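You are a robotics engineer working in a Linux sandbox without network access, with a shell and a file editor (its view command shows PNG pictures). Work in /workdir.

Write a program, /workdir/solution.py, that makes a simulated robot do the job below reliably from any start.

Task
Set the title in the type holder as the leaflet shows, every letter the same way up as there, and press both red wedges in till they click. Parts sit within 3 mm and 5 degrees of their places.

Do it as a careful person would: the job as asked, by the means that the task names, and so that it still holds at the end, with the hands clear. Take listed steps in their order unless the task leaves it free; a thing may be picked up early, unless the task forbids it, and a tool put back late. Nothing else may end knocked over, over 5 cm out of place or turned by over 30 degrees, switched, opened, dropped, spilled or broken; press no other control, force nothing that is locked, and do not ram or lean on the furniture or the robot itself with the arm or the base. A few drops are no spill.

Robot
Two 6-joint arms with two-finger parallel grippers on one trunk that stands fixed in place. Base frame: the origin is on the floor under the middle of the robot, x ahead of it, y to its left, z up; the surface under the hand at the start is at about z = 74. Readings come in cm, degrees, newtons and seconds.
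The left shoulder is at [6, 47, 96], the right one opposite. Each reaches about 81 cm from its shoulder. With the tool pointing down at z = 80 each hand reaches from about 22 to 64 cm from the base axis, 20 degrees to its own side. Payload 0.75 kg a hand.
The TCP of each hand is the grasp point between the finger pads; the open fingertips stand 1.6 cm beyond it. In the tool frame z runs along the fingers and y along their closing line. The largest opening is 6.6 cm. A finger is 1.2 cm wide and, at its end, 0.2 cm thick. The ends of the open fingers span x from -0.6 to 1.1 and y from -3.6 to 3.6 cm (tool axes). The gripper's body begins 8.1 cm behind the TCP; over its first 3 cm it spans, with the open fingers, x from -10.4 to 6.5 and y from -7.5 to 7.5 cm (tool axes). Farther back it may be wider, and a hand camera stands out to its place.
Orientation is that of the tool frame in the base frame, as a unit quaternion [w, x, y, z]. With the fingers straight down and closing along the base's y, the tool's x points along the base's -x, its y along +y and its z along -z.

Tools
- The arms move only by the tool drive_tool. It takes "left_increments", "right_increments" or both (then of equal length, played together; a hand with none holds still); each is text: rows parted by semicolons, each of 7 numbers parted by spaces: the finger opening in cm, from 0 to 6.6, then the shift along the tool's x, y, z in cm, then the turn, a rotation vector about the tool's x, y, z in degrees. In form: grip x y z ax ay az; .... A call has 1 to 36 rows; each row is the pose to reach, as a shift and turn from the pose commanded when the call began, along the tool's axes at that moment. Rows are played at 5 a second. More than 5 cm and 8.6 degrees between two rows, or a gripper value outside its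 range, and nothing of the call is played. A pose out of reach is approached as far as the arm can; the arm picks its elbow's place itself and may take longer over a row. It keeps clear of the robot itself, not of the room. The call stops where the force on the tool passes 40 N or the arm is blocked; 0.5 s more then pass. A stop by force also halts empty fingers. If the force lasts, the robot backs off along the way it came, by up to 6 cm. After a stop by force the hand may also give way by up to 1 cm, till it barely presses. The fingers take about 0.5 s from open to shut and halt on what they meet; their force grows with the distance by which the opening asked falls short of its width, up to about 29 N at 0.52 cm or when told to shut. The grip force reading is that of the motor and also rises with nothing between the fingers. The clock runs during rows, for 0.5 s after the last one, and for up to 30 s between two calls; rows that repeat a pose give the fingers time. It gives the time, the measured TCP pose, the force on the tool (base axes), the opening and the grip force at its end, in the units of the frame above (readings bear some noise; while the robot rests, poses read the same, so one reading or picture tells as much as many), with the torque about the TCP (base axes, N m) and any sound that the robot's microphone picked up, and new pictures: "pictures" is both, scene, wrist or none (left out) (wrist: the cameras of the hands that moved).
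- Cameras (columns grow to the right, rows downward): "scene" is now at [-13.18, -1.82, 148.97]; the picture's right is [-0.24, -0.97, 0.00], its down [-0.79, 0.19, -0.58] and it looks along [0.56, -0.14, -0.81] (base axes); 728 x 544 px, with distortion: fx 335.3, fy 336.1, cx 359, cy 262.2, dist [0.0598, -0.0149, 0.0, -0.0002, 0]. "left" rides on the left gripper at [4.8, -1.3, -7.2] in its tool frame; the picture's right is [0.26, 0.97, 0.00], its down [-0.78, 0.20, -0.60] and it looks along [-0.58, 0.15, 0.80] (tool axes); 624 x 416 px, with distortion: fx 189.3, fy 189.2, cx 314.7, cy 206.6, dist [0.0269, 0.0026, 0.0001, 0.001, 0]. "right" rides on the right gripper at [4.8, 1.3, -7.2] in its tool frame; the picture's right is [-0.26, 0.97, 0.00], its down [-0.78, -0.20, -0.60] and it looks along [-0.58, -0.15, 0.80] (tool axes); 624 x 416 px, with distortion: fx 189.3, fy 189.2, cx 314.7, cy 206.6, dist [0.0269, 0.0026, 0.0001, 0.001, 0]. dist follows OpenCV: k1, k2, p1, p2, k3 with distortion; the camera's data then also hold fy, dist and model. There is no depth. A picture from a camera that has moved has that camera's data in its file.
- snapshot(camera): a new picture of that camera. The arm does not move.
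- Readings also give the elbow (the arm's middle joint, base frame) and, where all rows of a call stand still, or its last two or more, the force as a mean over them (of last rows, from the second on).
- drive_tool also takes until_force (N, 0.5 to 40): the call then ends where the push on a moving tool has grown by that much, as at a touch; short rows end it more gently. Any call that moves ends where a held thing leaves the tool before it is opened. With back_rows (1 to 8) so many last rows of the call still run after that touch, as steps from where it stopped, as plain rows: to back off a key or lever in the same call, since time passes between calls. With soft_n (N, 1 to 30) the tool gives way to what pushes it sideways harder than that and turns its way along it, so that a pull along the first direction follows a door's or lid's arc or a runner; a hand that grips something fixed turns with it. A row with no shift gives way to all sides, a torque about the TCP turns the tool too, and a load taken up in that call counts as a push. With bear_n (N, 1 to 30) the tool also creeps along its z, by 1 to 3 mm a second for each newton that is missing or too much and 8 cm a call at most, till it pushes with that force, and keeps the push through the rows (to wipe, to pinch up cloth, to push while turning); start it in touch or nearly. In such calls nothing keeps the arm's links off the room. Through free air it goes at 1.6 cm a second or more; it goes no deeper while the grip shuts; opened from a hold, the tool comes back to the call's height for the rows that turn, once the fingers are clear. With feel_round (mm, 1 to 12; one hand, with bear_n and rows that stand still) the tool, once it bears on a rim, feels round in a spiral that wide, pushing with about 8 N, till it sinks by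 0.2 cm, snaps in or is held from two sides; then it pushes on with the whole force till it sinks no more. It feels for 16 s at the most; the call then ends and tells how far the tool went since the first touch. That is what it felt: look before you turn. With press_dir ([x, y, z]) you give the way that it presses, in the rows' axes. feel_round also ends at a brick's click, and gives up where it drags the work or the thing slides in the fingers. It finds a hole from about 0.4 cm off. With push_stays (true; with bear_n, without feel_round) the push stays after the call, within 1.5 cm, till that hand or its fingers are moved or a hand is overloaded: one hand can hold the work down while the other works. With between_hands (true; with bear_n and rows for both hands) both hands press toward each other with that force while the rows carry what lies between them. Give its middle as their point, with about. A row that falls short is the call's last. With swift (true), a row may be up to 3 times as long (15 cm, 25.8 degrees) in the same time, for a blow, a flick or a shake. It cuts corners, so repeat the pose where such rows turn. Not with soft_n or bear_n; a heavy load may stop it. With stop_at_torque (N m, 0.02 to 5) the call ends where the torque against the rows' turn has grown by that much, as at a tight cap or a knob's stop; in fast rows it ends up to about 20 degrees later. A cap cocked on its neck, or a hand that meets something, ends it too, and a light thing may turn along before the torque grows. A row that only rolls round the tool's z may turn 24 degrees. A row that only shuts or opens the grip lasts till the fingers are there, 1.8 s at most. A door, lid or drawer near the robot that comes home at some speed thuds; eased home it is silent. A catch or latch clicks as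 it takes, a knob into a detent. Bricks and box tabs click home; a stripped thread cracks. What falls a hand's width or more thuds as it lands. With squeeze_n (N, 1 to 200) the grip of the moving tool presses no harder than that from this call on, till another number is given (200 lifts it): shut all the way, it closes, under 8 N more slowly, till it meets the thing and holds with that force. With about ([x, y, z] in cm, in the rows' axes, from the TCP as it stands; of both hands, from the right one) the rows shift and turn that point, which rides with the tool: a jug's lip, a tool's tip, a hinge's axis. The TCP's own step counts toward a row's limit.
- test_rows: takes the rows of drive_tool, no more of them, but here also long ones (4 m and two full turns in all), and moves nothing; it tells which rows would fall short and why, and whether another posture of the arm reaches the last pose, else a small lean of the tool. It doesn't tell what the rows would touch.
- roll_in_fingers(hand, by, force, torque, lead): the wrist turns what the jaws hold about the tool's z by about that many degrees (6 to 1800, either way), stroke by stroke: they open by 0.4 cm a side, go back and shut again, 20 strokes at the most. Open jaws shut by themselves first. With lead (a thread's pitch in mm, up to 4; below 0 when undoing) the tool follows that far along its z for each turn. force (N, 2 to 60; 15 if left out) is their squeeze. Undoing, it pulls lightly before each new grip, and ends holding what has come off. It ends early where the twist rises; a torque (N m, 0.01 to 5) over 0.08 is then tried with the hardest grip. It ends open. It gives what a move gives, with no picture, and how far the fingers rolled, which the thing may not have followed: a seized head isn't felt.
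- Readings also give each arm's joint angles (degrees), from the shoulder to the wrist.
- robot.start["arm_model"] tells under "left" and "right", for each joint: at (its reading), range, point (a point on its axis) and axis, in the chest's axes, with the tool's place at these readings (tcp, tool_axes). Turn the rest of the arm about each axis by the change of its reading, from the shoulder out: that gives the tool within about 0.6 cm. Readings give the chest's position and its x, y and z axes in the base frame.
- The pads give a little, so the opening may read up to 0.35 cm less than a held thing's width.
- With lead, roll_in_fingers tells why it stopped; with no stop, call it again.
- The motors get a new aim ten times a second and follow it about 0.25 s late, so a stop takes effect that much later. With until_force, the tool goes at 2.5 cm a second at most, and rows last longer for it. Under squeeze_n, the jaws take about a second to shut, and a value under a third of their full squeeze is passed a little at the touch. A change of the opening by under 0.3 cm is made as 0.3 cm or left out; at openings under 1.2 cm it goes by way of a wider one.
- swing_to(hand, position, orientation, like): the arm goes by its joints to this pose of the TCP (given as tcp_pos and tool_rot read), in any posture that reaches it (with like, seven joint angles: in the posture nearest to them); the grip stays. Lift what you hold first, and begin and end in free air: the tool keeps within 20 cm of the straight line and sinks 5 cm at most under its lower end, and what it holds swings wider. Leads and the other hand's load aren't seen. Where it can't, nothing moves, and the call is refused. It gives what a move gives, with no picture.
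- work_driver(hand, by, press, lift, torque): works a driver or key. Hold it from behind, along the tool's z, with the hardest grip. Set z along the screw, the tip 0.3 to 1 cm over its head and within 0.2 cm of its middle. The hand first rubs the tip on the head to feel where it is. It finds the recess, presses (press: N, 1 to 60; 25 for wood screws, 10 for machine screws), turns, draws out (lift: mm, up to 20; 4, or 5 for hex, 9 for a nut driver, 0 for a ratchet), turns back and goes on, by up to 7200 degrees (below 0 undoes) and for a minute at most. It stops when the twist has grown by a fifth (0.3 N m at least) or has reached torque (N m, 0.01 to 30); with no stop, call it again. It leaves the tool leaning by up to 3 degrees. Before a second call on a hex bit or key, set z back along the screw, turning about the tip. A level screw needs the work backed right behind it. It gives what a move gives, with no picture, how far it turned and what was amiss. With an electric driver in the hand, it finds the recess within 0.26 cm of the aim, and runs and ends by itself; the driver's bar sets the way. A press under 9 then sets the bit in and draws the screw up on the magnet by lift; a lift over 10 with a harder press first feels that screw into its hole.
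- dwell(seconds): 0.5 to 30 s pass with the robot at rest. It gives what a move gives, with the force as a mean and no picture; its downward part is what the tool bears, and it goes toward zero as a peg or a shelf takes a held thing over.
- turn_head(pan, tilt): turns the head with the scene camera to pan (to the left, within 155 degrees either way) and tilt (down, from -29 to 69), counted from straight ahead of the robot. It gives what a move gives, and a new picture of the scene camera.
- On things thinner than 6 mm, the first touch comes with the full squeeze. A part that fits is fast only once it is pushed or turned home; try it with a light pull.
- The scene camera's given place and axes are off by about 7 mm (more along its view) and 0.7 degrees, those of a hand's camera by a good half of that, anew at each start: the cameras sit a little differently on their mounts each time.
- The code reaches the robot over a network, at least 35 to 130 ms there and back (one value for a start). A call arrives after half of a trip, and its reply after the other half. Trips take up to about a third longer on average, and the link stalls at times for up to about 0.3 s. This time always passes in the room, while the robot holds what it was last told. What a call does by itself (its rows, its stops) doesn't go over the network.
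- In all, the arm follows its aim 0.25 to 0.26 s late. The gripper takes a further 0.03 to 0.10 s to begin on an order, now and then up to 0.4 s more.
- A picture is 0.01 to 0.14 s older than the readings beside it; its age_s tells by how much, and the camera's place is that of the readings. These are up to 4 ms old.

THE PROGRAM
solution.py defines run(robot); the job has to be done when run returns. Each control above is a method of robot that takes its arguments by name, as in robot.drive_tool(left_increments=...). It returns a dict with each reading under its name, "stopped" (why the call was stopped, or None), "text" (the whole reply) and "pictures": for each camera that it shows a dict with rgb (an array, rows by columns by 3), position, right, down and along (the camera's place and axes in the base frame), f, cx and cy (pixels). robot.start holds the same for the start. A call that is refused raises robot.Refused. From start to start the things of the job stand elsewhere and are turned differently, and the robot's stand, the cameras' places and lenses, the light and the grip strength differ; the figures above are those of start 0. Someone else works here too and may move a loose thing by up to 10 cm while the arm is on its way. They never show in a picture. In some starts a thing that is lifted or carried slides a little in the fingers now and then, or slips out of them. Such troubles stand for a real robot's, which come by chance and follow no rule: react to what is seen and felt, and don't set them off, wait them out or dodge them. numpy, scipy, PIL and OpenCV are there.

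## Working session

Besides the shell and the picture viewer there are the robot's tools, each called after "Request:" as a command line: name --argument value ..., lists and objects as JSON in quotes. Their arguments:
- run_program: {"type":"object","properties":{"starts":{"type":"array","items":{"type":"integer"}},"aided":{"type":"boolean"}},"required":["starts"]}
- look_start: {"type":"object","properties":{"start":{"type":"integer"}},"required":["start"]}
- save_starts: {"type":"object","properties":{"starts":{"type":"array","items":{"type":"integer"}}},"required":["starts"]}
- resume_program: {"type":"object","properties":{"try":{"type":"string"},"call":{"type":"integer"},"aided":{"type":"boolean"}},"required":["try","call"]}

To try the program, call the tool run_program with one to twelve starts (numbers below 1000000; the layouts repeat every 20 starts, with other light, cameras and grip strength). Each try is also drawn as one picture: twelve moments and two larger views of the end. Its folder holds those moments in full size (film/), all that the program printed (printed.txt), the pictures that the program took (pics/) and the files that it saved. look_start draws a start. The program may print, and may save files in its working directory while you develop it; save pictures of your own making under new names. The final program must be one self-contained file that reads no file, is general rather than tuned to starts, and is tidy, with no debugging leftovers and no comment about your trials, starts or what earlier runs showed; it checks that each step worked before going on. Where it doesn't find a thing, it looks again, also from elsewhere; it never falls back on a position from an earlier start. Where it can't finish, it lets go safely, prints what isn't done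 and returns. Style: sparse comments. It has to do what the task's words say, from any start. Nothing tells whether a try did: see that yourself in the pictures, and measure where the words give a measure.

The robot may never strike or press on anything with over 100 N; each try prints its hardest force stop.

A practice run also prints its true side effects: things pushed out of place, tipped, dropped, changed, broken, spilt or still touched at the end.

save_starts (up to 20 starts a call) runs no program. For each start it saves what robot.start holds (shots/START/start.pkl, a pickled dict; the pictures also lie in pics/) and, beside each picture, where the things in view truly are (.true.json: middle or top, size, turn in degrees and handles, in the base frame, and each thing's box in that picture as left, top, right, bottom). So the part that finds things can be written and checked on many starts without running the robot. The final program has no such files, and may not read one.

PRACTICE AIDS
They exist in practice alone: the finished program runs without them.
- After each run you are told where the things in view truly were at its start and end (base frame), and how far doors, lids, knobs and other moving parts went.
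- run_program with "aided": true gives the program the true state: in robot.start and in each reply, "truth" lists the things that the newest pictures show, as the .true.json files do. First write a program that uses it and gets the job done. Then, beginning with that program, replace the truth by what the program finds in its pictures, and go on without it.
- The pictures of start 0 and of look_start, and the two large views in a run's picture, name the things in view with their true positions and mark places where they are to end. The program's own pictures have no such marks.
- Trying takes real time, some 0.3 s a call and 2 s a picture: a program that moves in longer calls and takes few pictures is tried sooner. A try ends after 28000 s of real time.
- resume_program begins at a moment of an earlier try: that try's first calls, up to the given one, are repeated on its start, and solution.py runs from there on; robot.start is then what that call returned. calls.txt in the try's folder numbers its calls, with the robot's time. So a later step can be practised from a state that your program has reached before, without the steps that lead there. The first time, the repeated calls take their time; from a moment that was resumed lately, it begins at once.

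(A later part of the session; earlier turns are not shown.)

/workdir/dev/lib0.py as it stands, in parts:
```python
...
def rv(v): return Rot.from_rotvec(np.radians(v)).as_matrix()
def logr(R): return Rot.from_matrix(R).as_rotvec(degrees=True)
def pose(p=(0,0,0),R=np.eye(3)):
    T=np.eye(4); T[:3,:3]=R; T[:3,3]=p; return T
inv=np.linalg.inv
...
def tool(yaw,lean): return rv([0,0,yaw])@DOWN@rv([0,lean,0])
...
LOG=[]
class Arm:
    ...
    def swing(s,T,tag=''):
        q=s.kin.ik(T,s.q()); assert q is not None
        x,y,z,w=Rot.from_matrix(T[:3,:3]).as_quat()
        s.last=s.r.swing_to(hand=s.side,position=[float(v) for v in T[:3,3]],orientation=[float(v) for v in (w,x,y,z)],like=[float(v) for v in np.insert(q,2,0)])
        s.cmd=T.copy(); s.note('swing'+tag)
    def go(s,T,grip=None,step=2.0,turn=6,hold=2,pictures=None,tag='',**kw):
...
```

View /workdir/v/a.png

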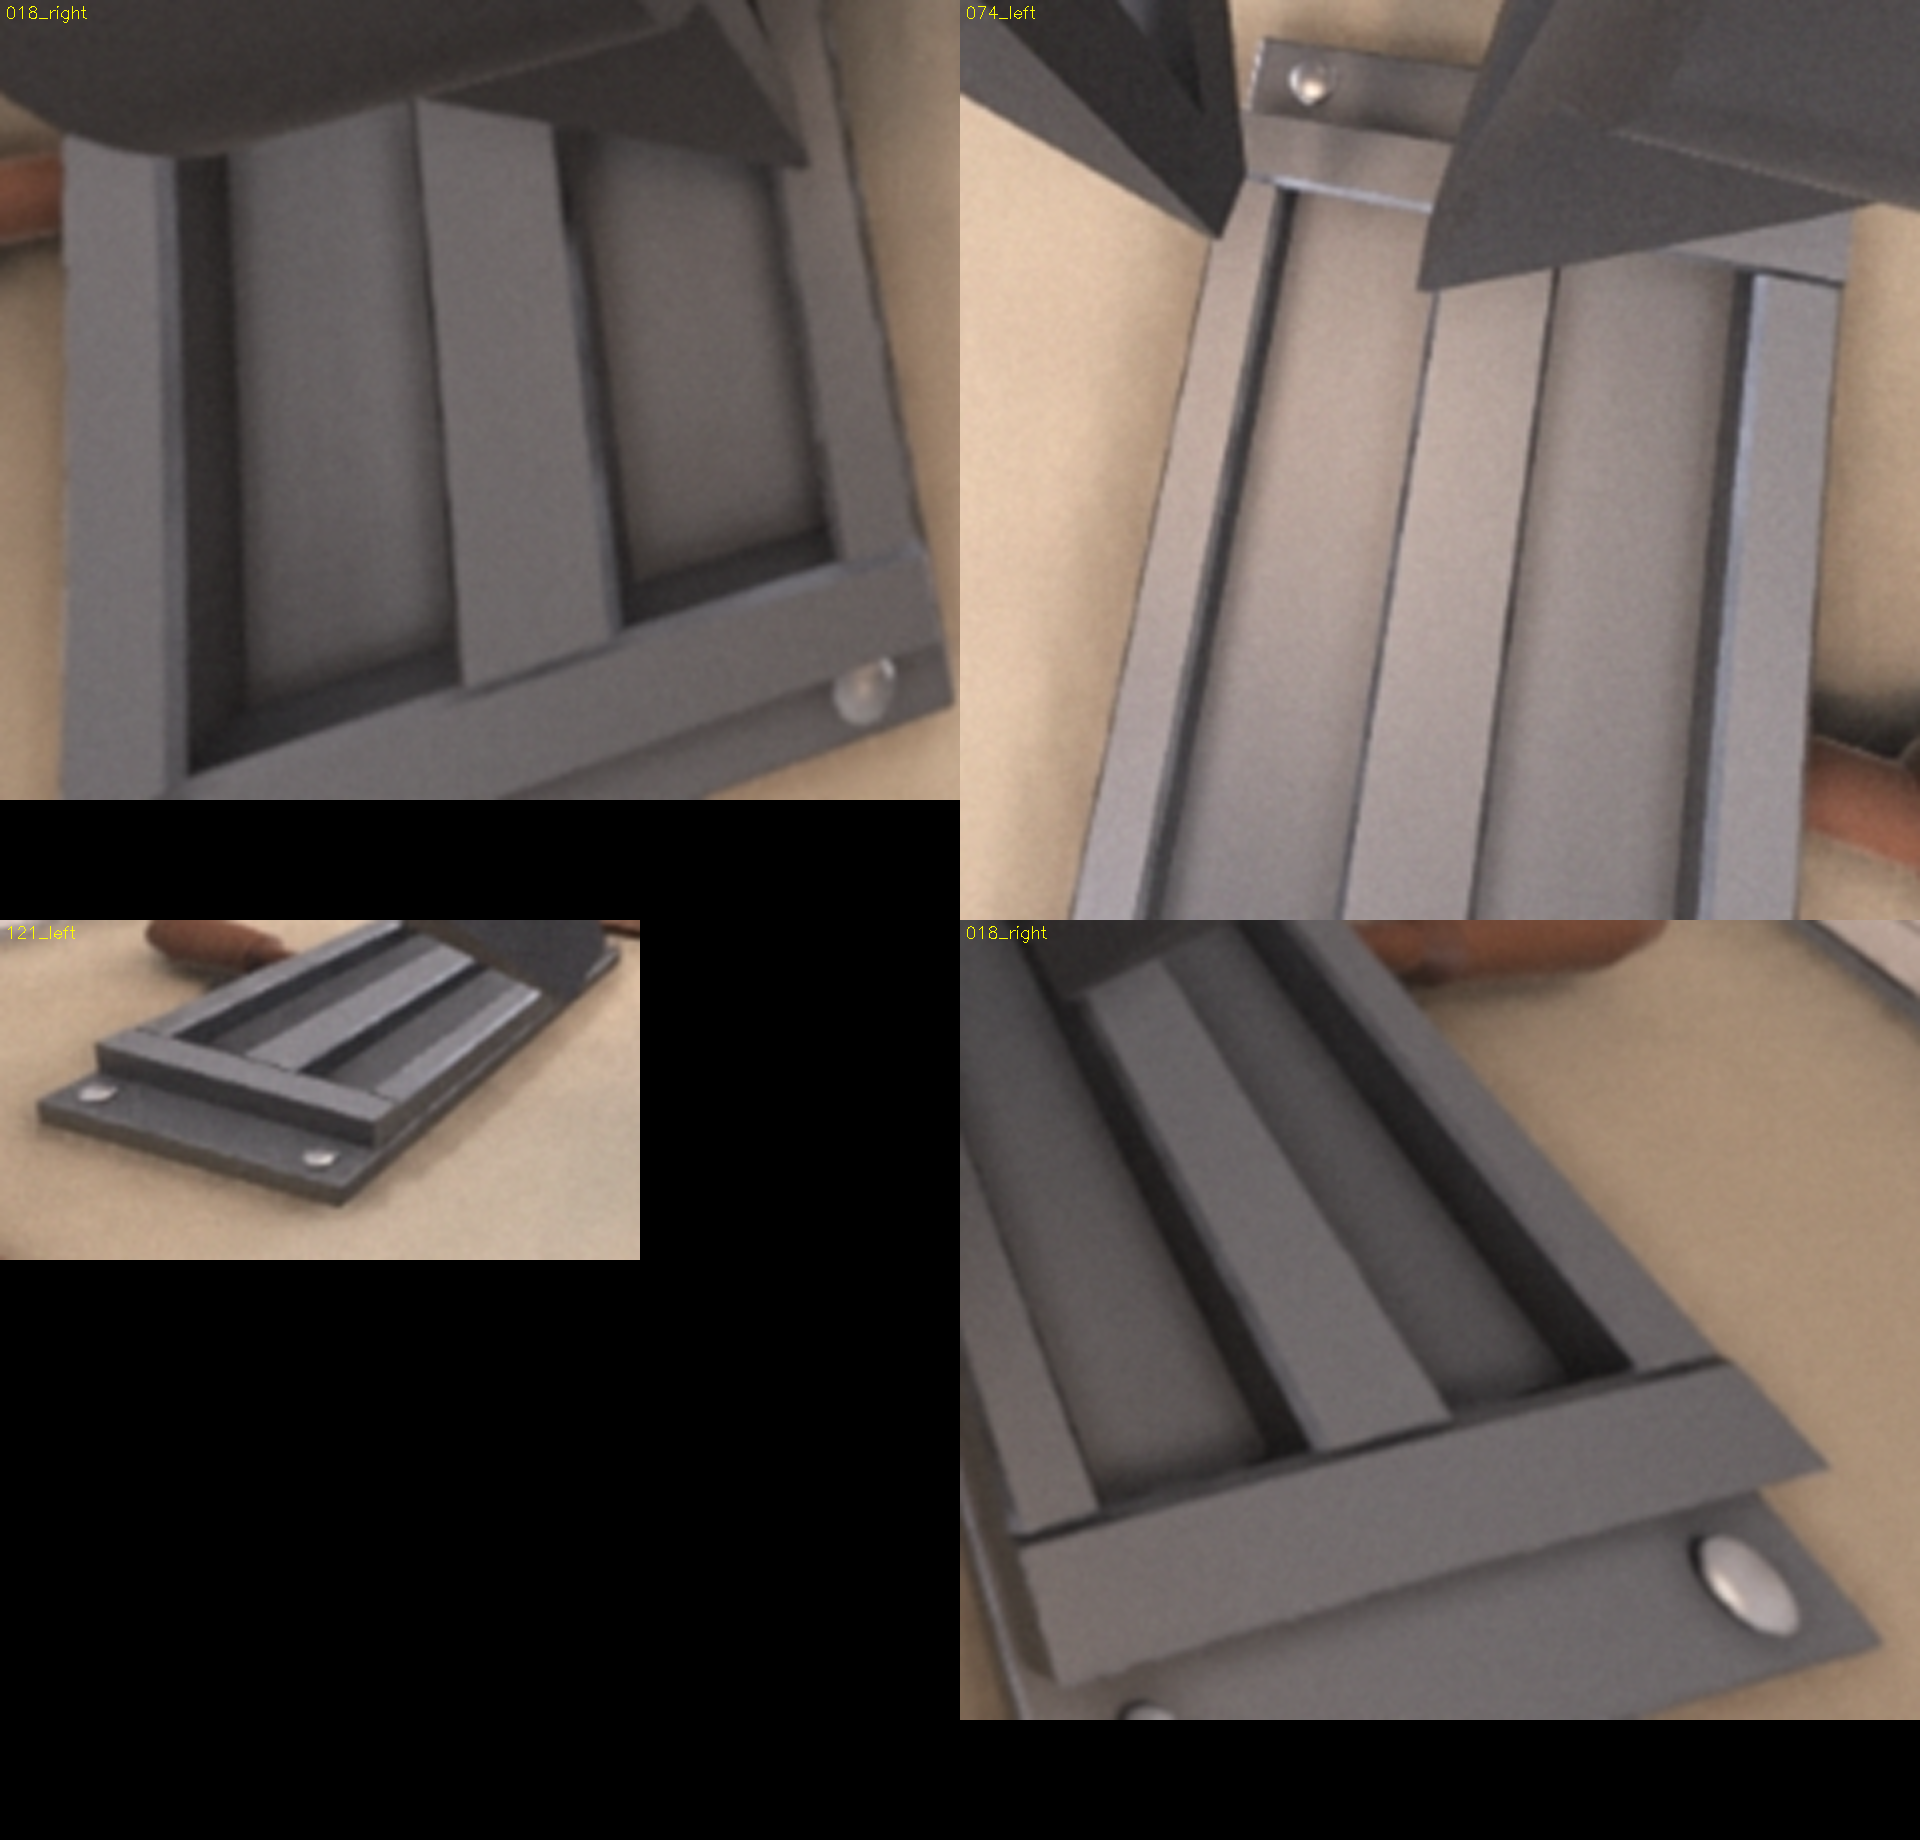

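```bash
cd /workdir
cat > dev/vis.py <<'E'
import numpy as np, cv2
from scipy.spatial.transform import Rotation as Rot
from scipy.spatial import ConvexHull
from lib0 import pose, rv, logr, inv, quat

def apply(T,P): return np.asarray(P,float)@T[:3,:3].T+T[:3,3]
def twist(v): return pose(v[:3],rv(v[3:]))
def untwist(T): return np.r_[T[:3,3],logr(T[:3,:3])]

class View:
    def __init__(s,pic):
        s.K=np.array([[pic['f'],0,pic['cx']],[0,pic.get('fy',pic['f']),pic['cy']],[0,0,1.]])
        h,w=pic['rgb'].shape[:2]
        mx,my=cv2.initUndistortRectifyMap(s.K,np.array(pic.get('dist',np.zeros(5)),float),None,s.K,(w,h),cv2.CV_32FC1)
        s.img=cv2.remap(pic['rgb'].astype(np.float32),mx,my,cv2.INTER_CUBIC,borderMode=cv2.BORDER_REPLICATE)
        s.free=((mx>1)&(my>1)&(mx<w-2)&(my<h-2)).astype(np.uint8)
        s.read=pose(pic['position'],Rot.from_matrix(np.array([pic['right'],pic['down'],pic['along']]).T).as_matrix())
    def project(s,P):
        return P[:,:2]/P[:,2:]*s.K[[0,1],[0,1]]+s.K[:2,2]

def clip_near(P,near=0.6):
    if P[:,2].min()>=near: return P
    out=[]
    for a,b in zip(P,np.roll(P,-1,0)):
        if a[2]>=near: out.append(a)
        if (a[2]-near)*(b[2]-near)<0: out.append(a+(b-a)*(near-a[2])/(b[2]-a[2]))
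    return np.array(out).reshape(-1,3)

def face(P,toward,key):
    P=np.array(P,float); n=np.cross(P-P.mean(0),np.roll(P,-1,0)-P.mean(0)).sum(0); n/=np.linalg.norm(n)
    return (P,n if n@toward>0 else -n,key)

def rect(x0,x1,y0,y1,z): return np.array([[x0,y0,z],[x1,y0,z],[x1,y1,z],[x0,y1,z]],float)
def band(A,B,key,sign=1):
    c=(A.mean(0)+B.mean(0))/2; out=[]
    for i in range(len(A)):
        j=(i+1)%len(A); P=np.array([A[i],A[j],B[j],B[i]])
        out.append(face(P,sign*(P.mean(0)-c)*[1,1,0],(key,i)))
    return out
UP=np.array([0,0,1.])
SS=4
def fit(view,faces,X,free=None,prior=None,levels=((4,4),(2,4),(1,5)),psf=0.8,extra=None,debug=None,ring=0):
    """X: object -> camera. prior: (X0, info) on the twist in object axes."""
    free=view.free if free is None else free
    keys={}
    for f in faces: keys.setdefault(f[2],len(keys)+1)
    F=len(keys)+1
    allP=np.vstack([f[0] for f in faces])
    H=np.zeros((6,6)); quality=0; out=None
    for k,n in levels:
        C=apply(X,allP); C=C[C[:,2]>0.6]
        if len(C)<3: return X,H,0,None
        uv=view.project(C); m=6*k+2
        h,w=free.shape
        x0,y0=np.maximum(uv.min(0)-m,0).astype(int); x1,y1=np.minimum(uv.max(0)+m,(w,h)).astype(int)
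        W,Hh=(x1-x0)//k,(y1-y0)//k
        if W<6 or Hh<6: continue
        sl=np.s_[y0:y0+Hh*k,x0:x0+W*k]
        I=cv2.resize(view.img[sl],(W,Hh),interpolation=cv2.INTER_AREA)
        M=(cv2.resize(free[sl].astype(np.float32),(W,Hh),interpolation=cv2.INTER_AREA)>0.99).astype(np.float32)
        if M.sum()<20: continue
        g=lambda a,s:cv2.GaussianBlur(a,(0,0),s).reshape(Hh,W,-1)
        M3=M[...,None]; n1,n2=g(M,0.7)+1e-6,g(M,2.5)+1e-6
        def dog(a):
            a=a*M3
            return g(a,0.7)/n1-g(a,2.5)/n2
        BI=dog(I)
        u,v=np.meshgrid(x0+k*(np.arange(W)+.5)-.5,y0+k*(np.arange(Hh)+.5)-.5)
        ray=np.dstack([(u-view.K[0,2])/view.K[0,0],(v-view.K[1,2])/view.K[1,1],np.ones_like(u)])
        cell=((np.arange(Hh*SS)//SS*W)[:,None]+np.arange(W*SS)//SS).astype(np.int32)
        def raster(faces,X):
            lab=np.zeros((Hh*SS,W*SS),np.uint8); planes=np.zeros((F,3))
            eye=inv(X)[:3,3]
            for P,nrm,key in faces:
                if (eye-P[0])@nrm<=0: continue
                C=clip_near(apply(X,P))
                if len(C)<3: continue
                q=((view.project(C)-[x0,y0]+.5)/k*SS-.5)
                cv2.fillPoly(lab,[np.round(q*16).astype(np.int32)],keys[key],8,4)
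                nc=X[:3,:3]@nrm; planes[keys[key]]=nc/(nc@C[0])
            return lab,planes
        def cover(lab,used):
            idx=np.zeros(256,np.int32); idx[used]=np.arange(len(used))
            A=np.bincount((cell*len(used)+idx[lab]).ravel(),minlength=W*Hh*len(used)).reshape(Hh,W,-1).astype(np.float32)/SS**2
            return g(A,psf/k) if psf/k>0.3 else A
        wt=None
        for it in range(n):
            lab,planes=raster(faces,X)
            used=np.flatnonzero(np.bincount(lab.ravel(),minlength=F))
            if len(used)<2: break
            A=cover(lab,used); BA=dog(A)
            sel=(M>0)&(np.abs(BA).max(2)>0.02)
            if sel.sum()<20: break
            a=BA[sel]; b=BI[sel]
            for rep in range(2):
                ww=np.ones(len(a),np.float32) if wt is None else wt[sel]
                c=np.linalg.solve((a.T*ww)@a+0.02*np.eye(len(used)),(a.T*ww)@b)
                BP=(BA@c).astype(np.float32); r=BI-BP
                gx=cv2.Sobel(BP,-1,1,0,ksize=3)/8; gy=cv2.Sobel(BP,-1,0,1,ksize=3)/8
                energy=g((gx**2+gy**2).sum(2)*M,1.5)[...,0]+3.0
                miss=g((r**2).sum(2)*M,1.5)[...,0]/energy
                wt=1/(1+miss/1.0)
            l=lab[SS//2::SS,SS//2::SS]
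            iz=cv2.dilate((planes[l]*ray).sum(2).clip(0,1).astype(np.float32),np.ones((5,5),np.uint8))
            sel&=(iz>1e-3)&(cv2.erode(M,np.ones((3,3),np.uint8))>0)
            rr=ray[sel]; z=1/iz[sel]; Pc=rr*z[:,None]; Po=apply(inv(X),Pc)
            du=np.c_[np.ones(len(z)),np.zeros(len(z)),-rr[:,0]]*(view.K[0,0]/k/z)[:,None]@X[:3,:3]
            dv=np.c_[np.zeros(len(z)),np.ones(len(z)),-rr[:,1]]*(view.K[1,1]/k/z)[:,None]@X[:3,:3]
            du=np.c_[du,np.radians(np.cross(Po,du))]; dv=np.c_[dv,np.radians(np.cross(Po,dv))]
            Jm=-(gx[sel][:,:,None]*du[:,None]+gy[sel][:,:,None]*dv[:,None])
            if extra and k==1 and it==n-1:
                E=[(dog(cover(raster(fa,X)[0],used))@c-dog(cover(raster(fb,X)[0],used))@c)[sel]/d for fa,fb,d in extra]
                Jm=np.concatenate([Jm,np.stack(E,2)],2)
            ww=np.repeat((wt/energy)[sel],3)*0.08
            Jm=Jm.reshape(-1,Jm.shape[2])
            Hf=(Jm.T*ww)@Jm; gf=(Jm.T*ww)@r[sel].ravel()
            out=(Hf,gf); H=Hf[:6,:6]; gr=gf[:6]
            Hp=np.diag([1,1,1,.02,.02,.02])*0.3
            if prior is not None:
                Hp=Hp+prior[1]; gr=gr+prior[1]@untwist(inv(X)@prior[0])
            d=np.linalg.solve(H+Hp,gr)
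            ws=(1/energy)[sel]
            quality=float((ws*(BI[sel]*BP[sel]).sum(1)).sum()/np.sqrt((ws*(BI[sel]**2).sum(1)).sum()*(ws*(BP[sel]**2).sum(1)).sum()+1e-9))
            if debug is not None: debug[:]=[I,BI*M3,BP*M3,r*M3]
            if not(extra and k==1 and it==n-1): X=X@twist(d)
    return X,H,quality,out

def overlay(view,faces,X,sc=2,img=None,col=(0,255,0)):
    if img is None: img=cv2.resize(view.img.clip(0,255).astype(np.uint8)[...,::-1],None,fx=sc,fy=sc,interpolation=cv2.INTER_CUBIC)
    eye=inv(X)[:3,3]
    for P,n,key in faces:
        if (eye-P[0])@n<=0: continue
        C=clip_near(apply(X,P))
        if len(C)>2: cv2.polylines(img,[np.round(((view.project(C)+.5)*sc-.5)*16).astype(np.int32)],True,col,1,cv2.LINE_AA,4)
    return img
def grid(ims,cols):
    h=max(i.shape[0] for i in ims); w=max(i.shape[1] for i in ims)
    ims=[cv2.copyMakeBorder(np.ascontiguousarray(i),0,h-i.shape[0],0,w-i.shape[1],cv2.BORDER_CONSTANT) for i in ims]
    while len(ims)%cols: ims.append(ims[0]*0)
    return np.vstack([np.hstack(ims[i:i+cols]) for i in range(0,len(ims),cols)])

def holder_faces(a=8.8,b=4.6,h0=0.6,h1=1.4,e=7.55,l=6.35,x0=0.9,x1=3.5,c=0.15,bw=4.5):
    F=band(rect(-b,b,-a,a,0),rect(-b,b,-a,a,h0),'plate')
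    for s in (-1,1): F.append(face(rect(-b,b,0,s*a,h0),UP,('ear',s)))
    F+=band(rect(-bw,bw,-e,e,h0),rect(-bw,bw,-e,e,h1),'out')
    for s in (-1,1):
        lo,hi=sorted((s*x0,s*x1))
        F.append(face(rect(lo,hi,-l,l,h0),UP,('floor',s)))
        F+=band(rect(lo,hi,-l,l,h0),rect(lo,hi,-l,l,h1-c),('in',s),-1)
        F+=band(rect(lo,hi,-l,l,h1-c),rect(lo-c,hi+c,-l-c,l+c,h1),('ch',s),-1)
    F.append(face(rect(c-x0,x0-c,-l-c,l+c,h1),UP,'mid'))
    for s in (-1,1):
        F.append(face(rect(s*(x1+c),s*bw,-l-c,l+c,h1),UP,('side',s)))
        F.append(face(rect(-bw,bw,s*(l+c),s*e,h1),UP,('end',s)))
    return F
E
cat > dev/ex3.py <<'E'
def run(robot):
    A={s:Arm(robot,s) for s in ('left','right')}
    park=lambda sg:pose([32,sg*28,95],tool(sg*45,0))
    for s,sg in (('left',1),('right',-1)): A[s].go(park(sg),step=3); A[s].swing(park(sg))
    for s,sg in (('right',-1),('left',1)):
        a=A[s]
        T=pose([44,sg*22,100],tool(0,-75))
        a.go(T,step=3)
        for g in (6.6,5.4,4.2,3.3,2.5,1.3):
            a.go(T,grip=g,hold=5,pictures='wrist',tag='fingers')
        a.go(park(sg),grip=6.6,step=3)
    pickle.dump(LOG,open('log.pkl','wb'))
E
cat dev/lib0.py dev/ex3.py > solution.py
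```

```text
(no output)
```

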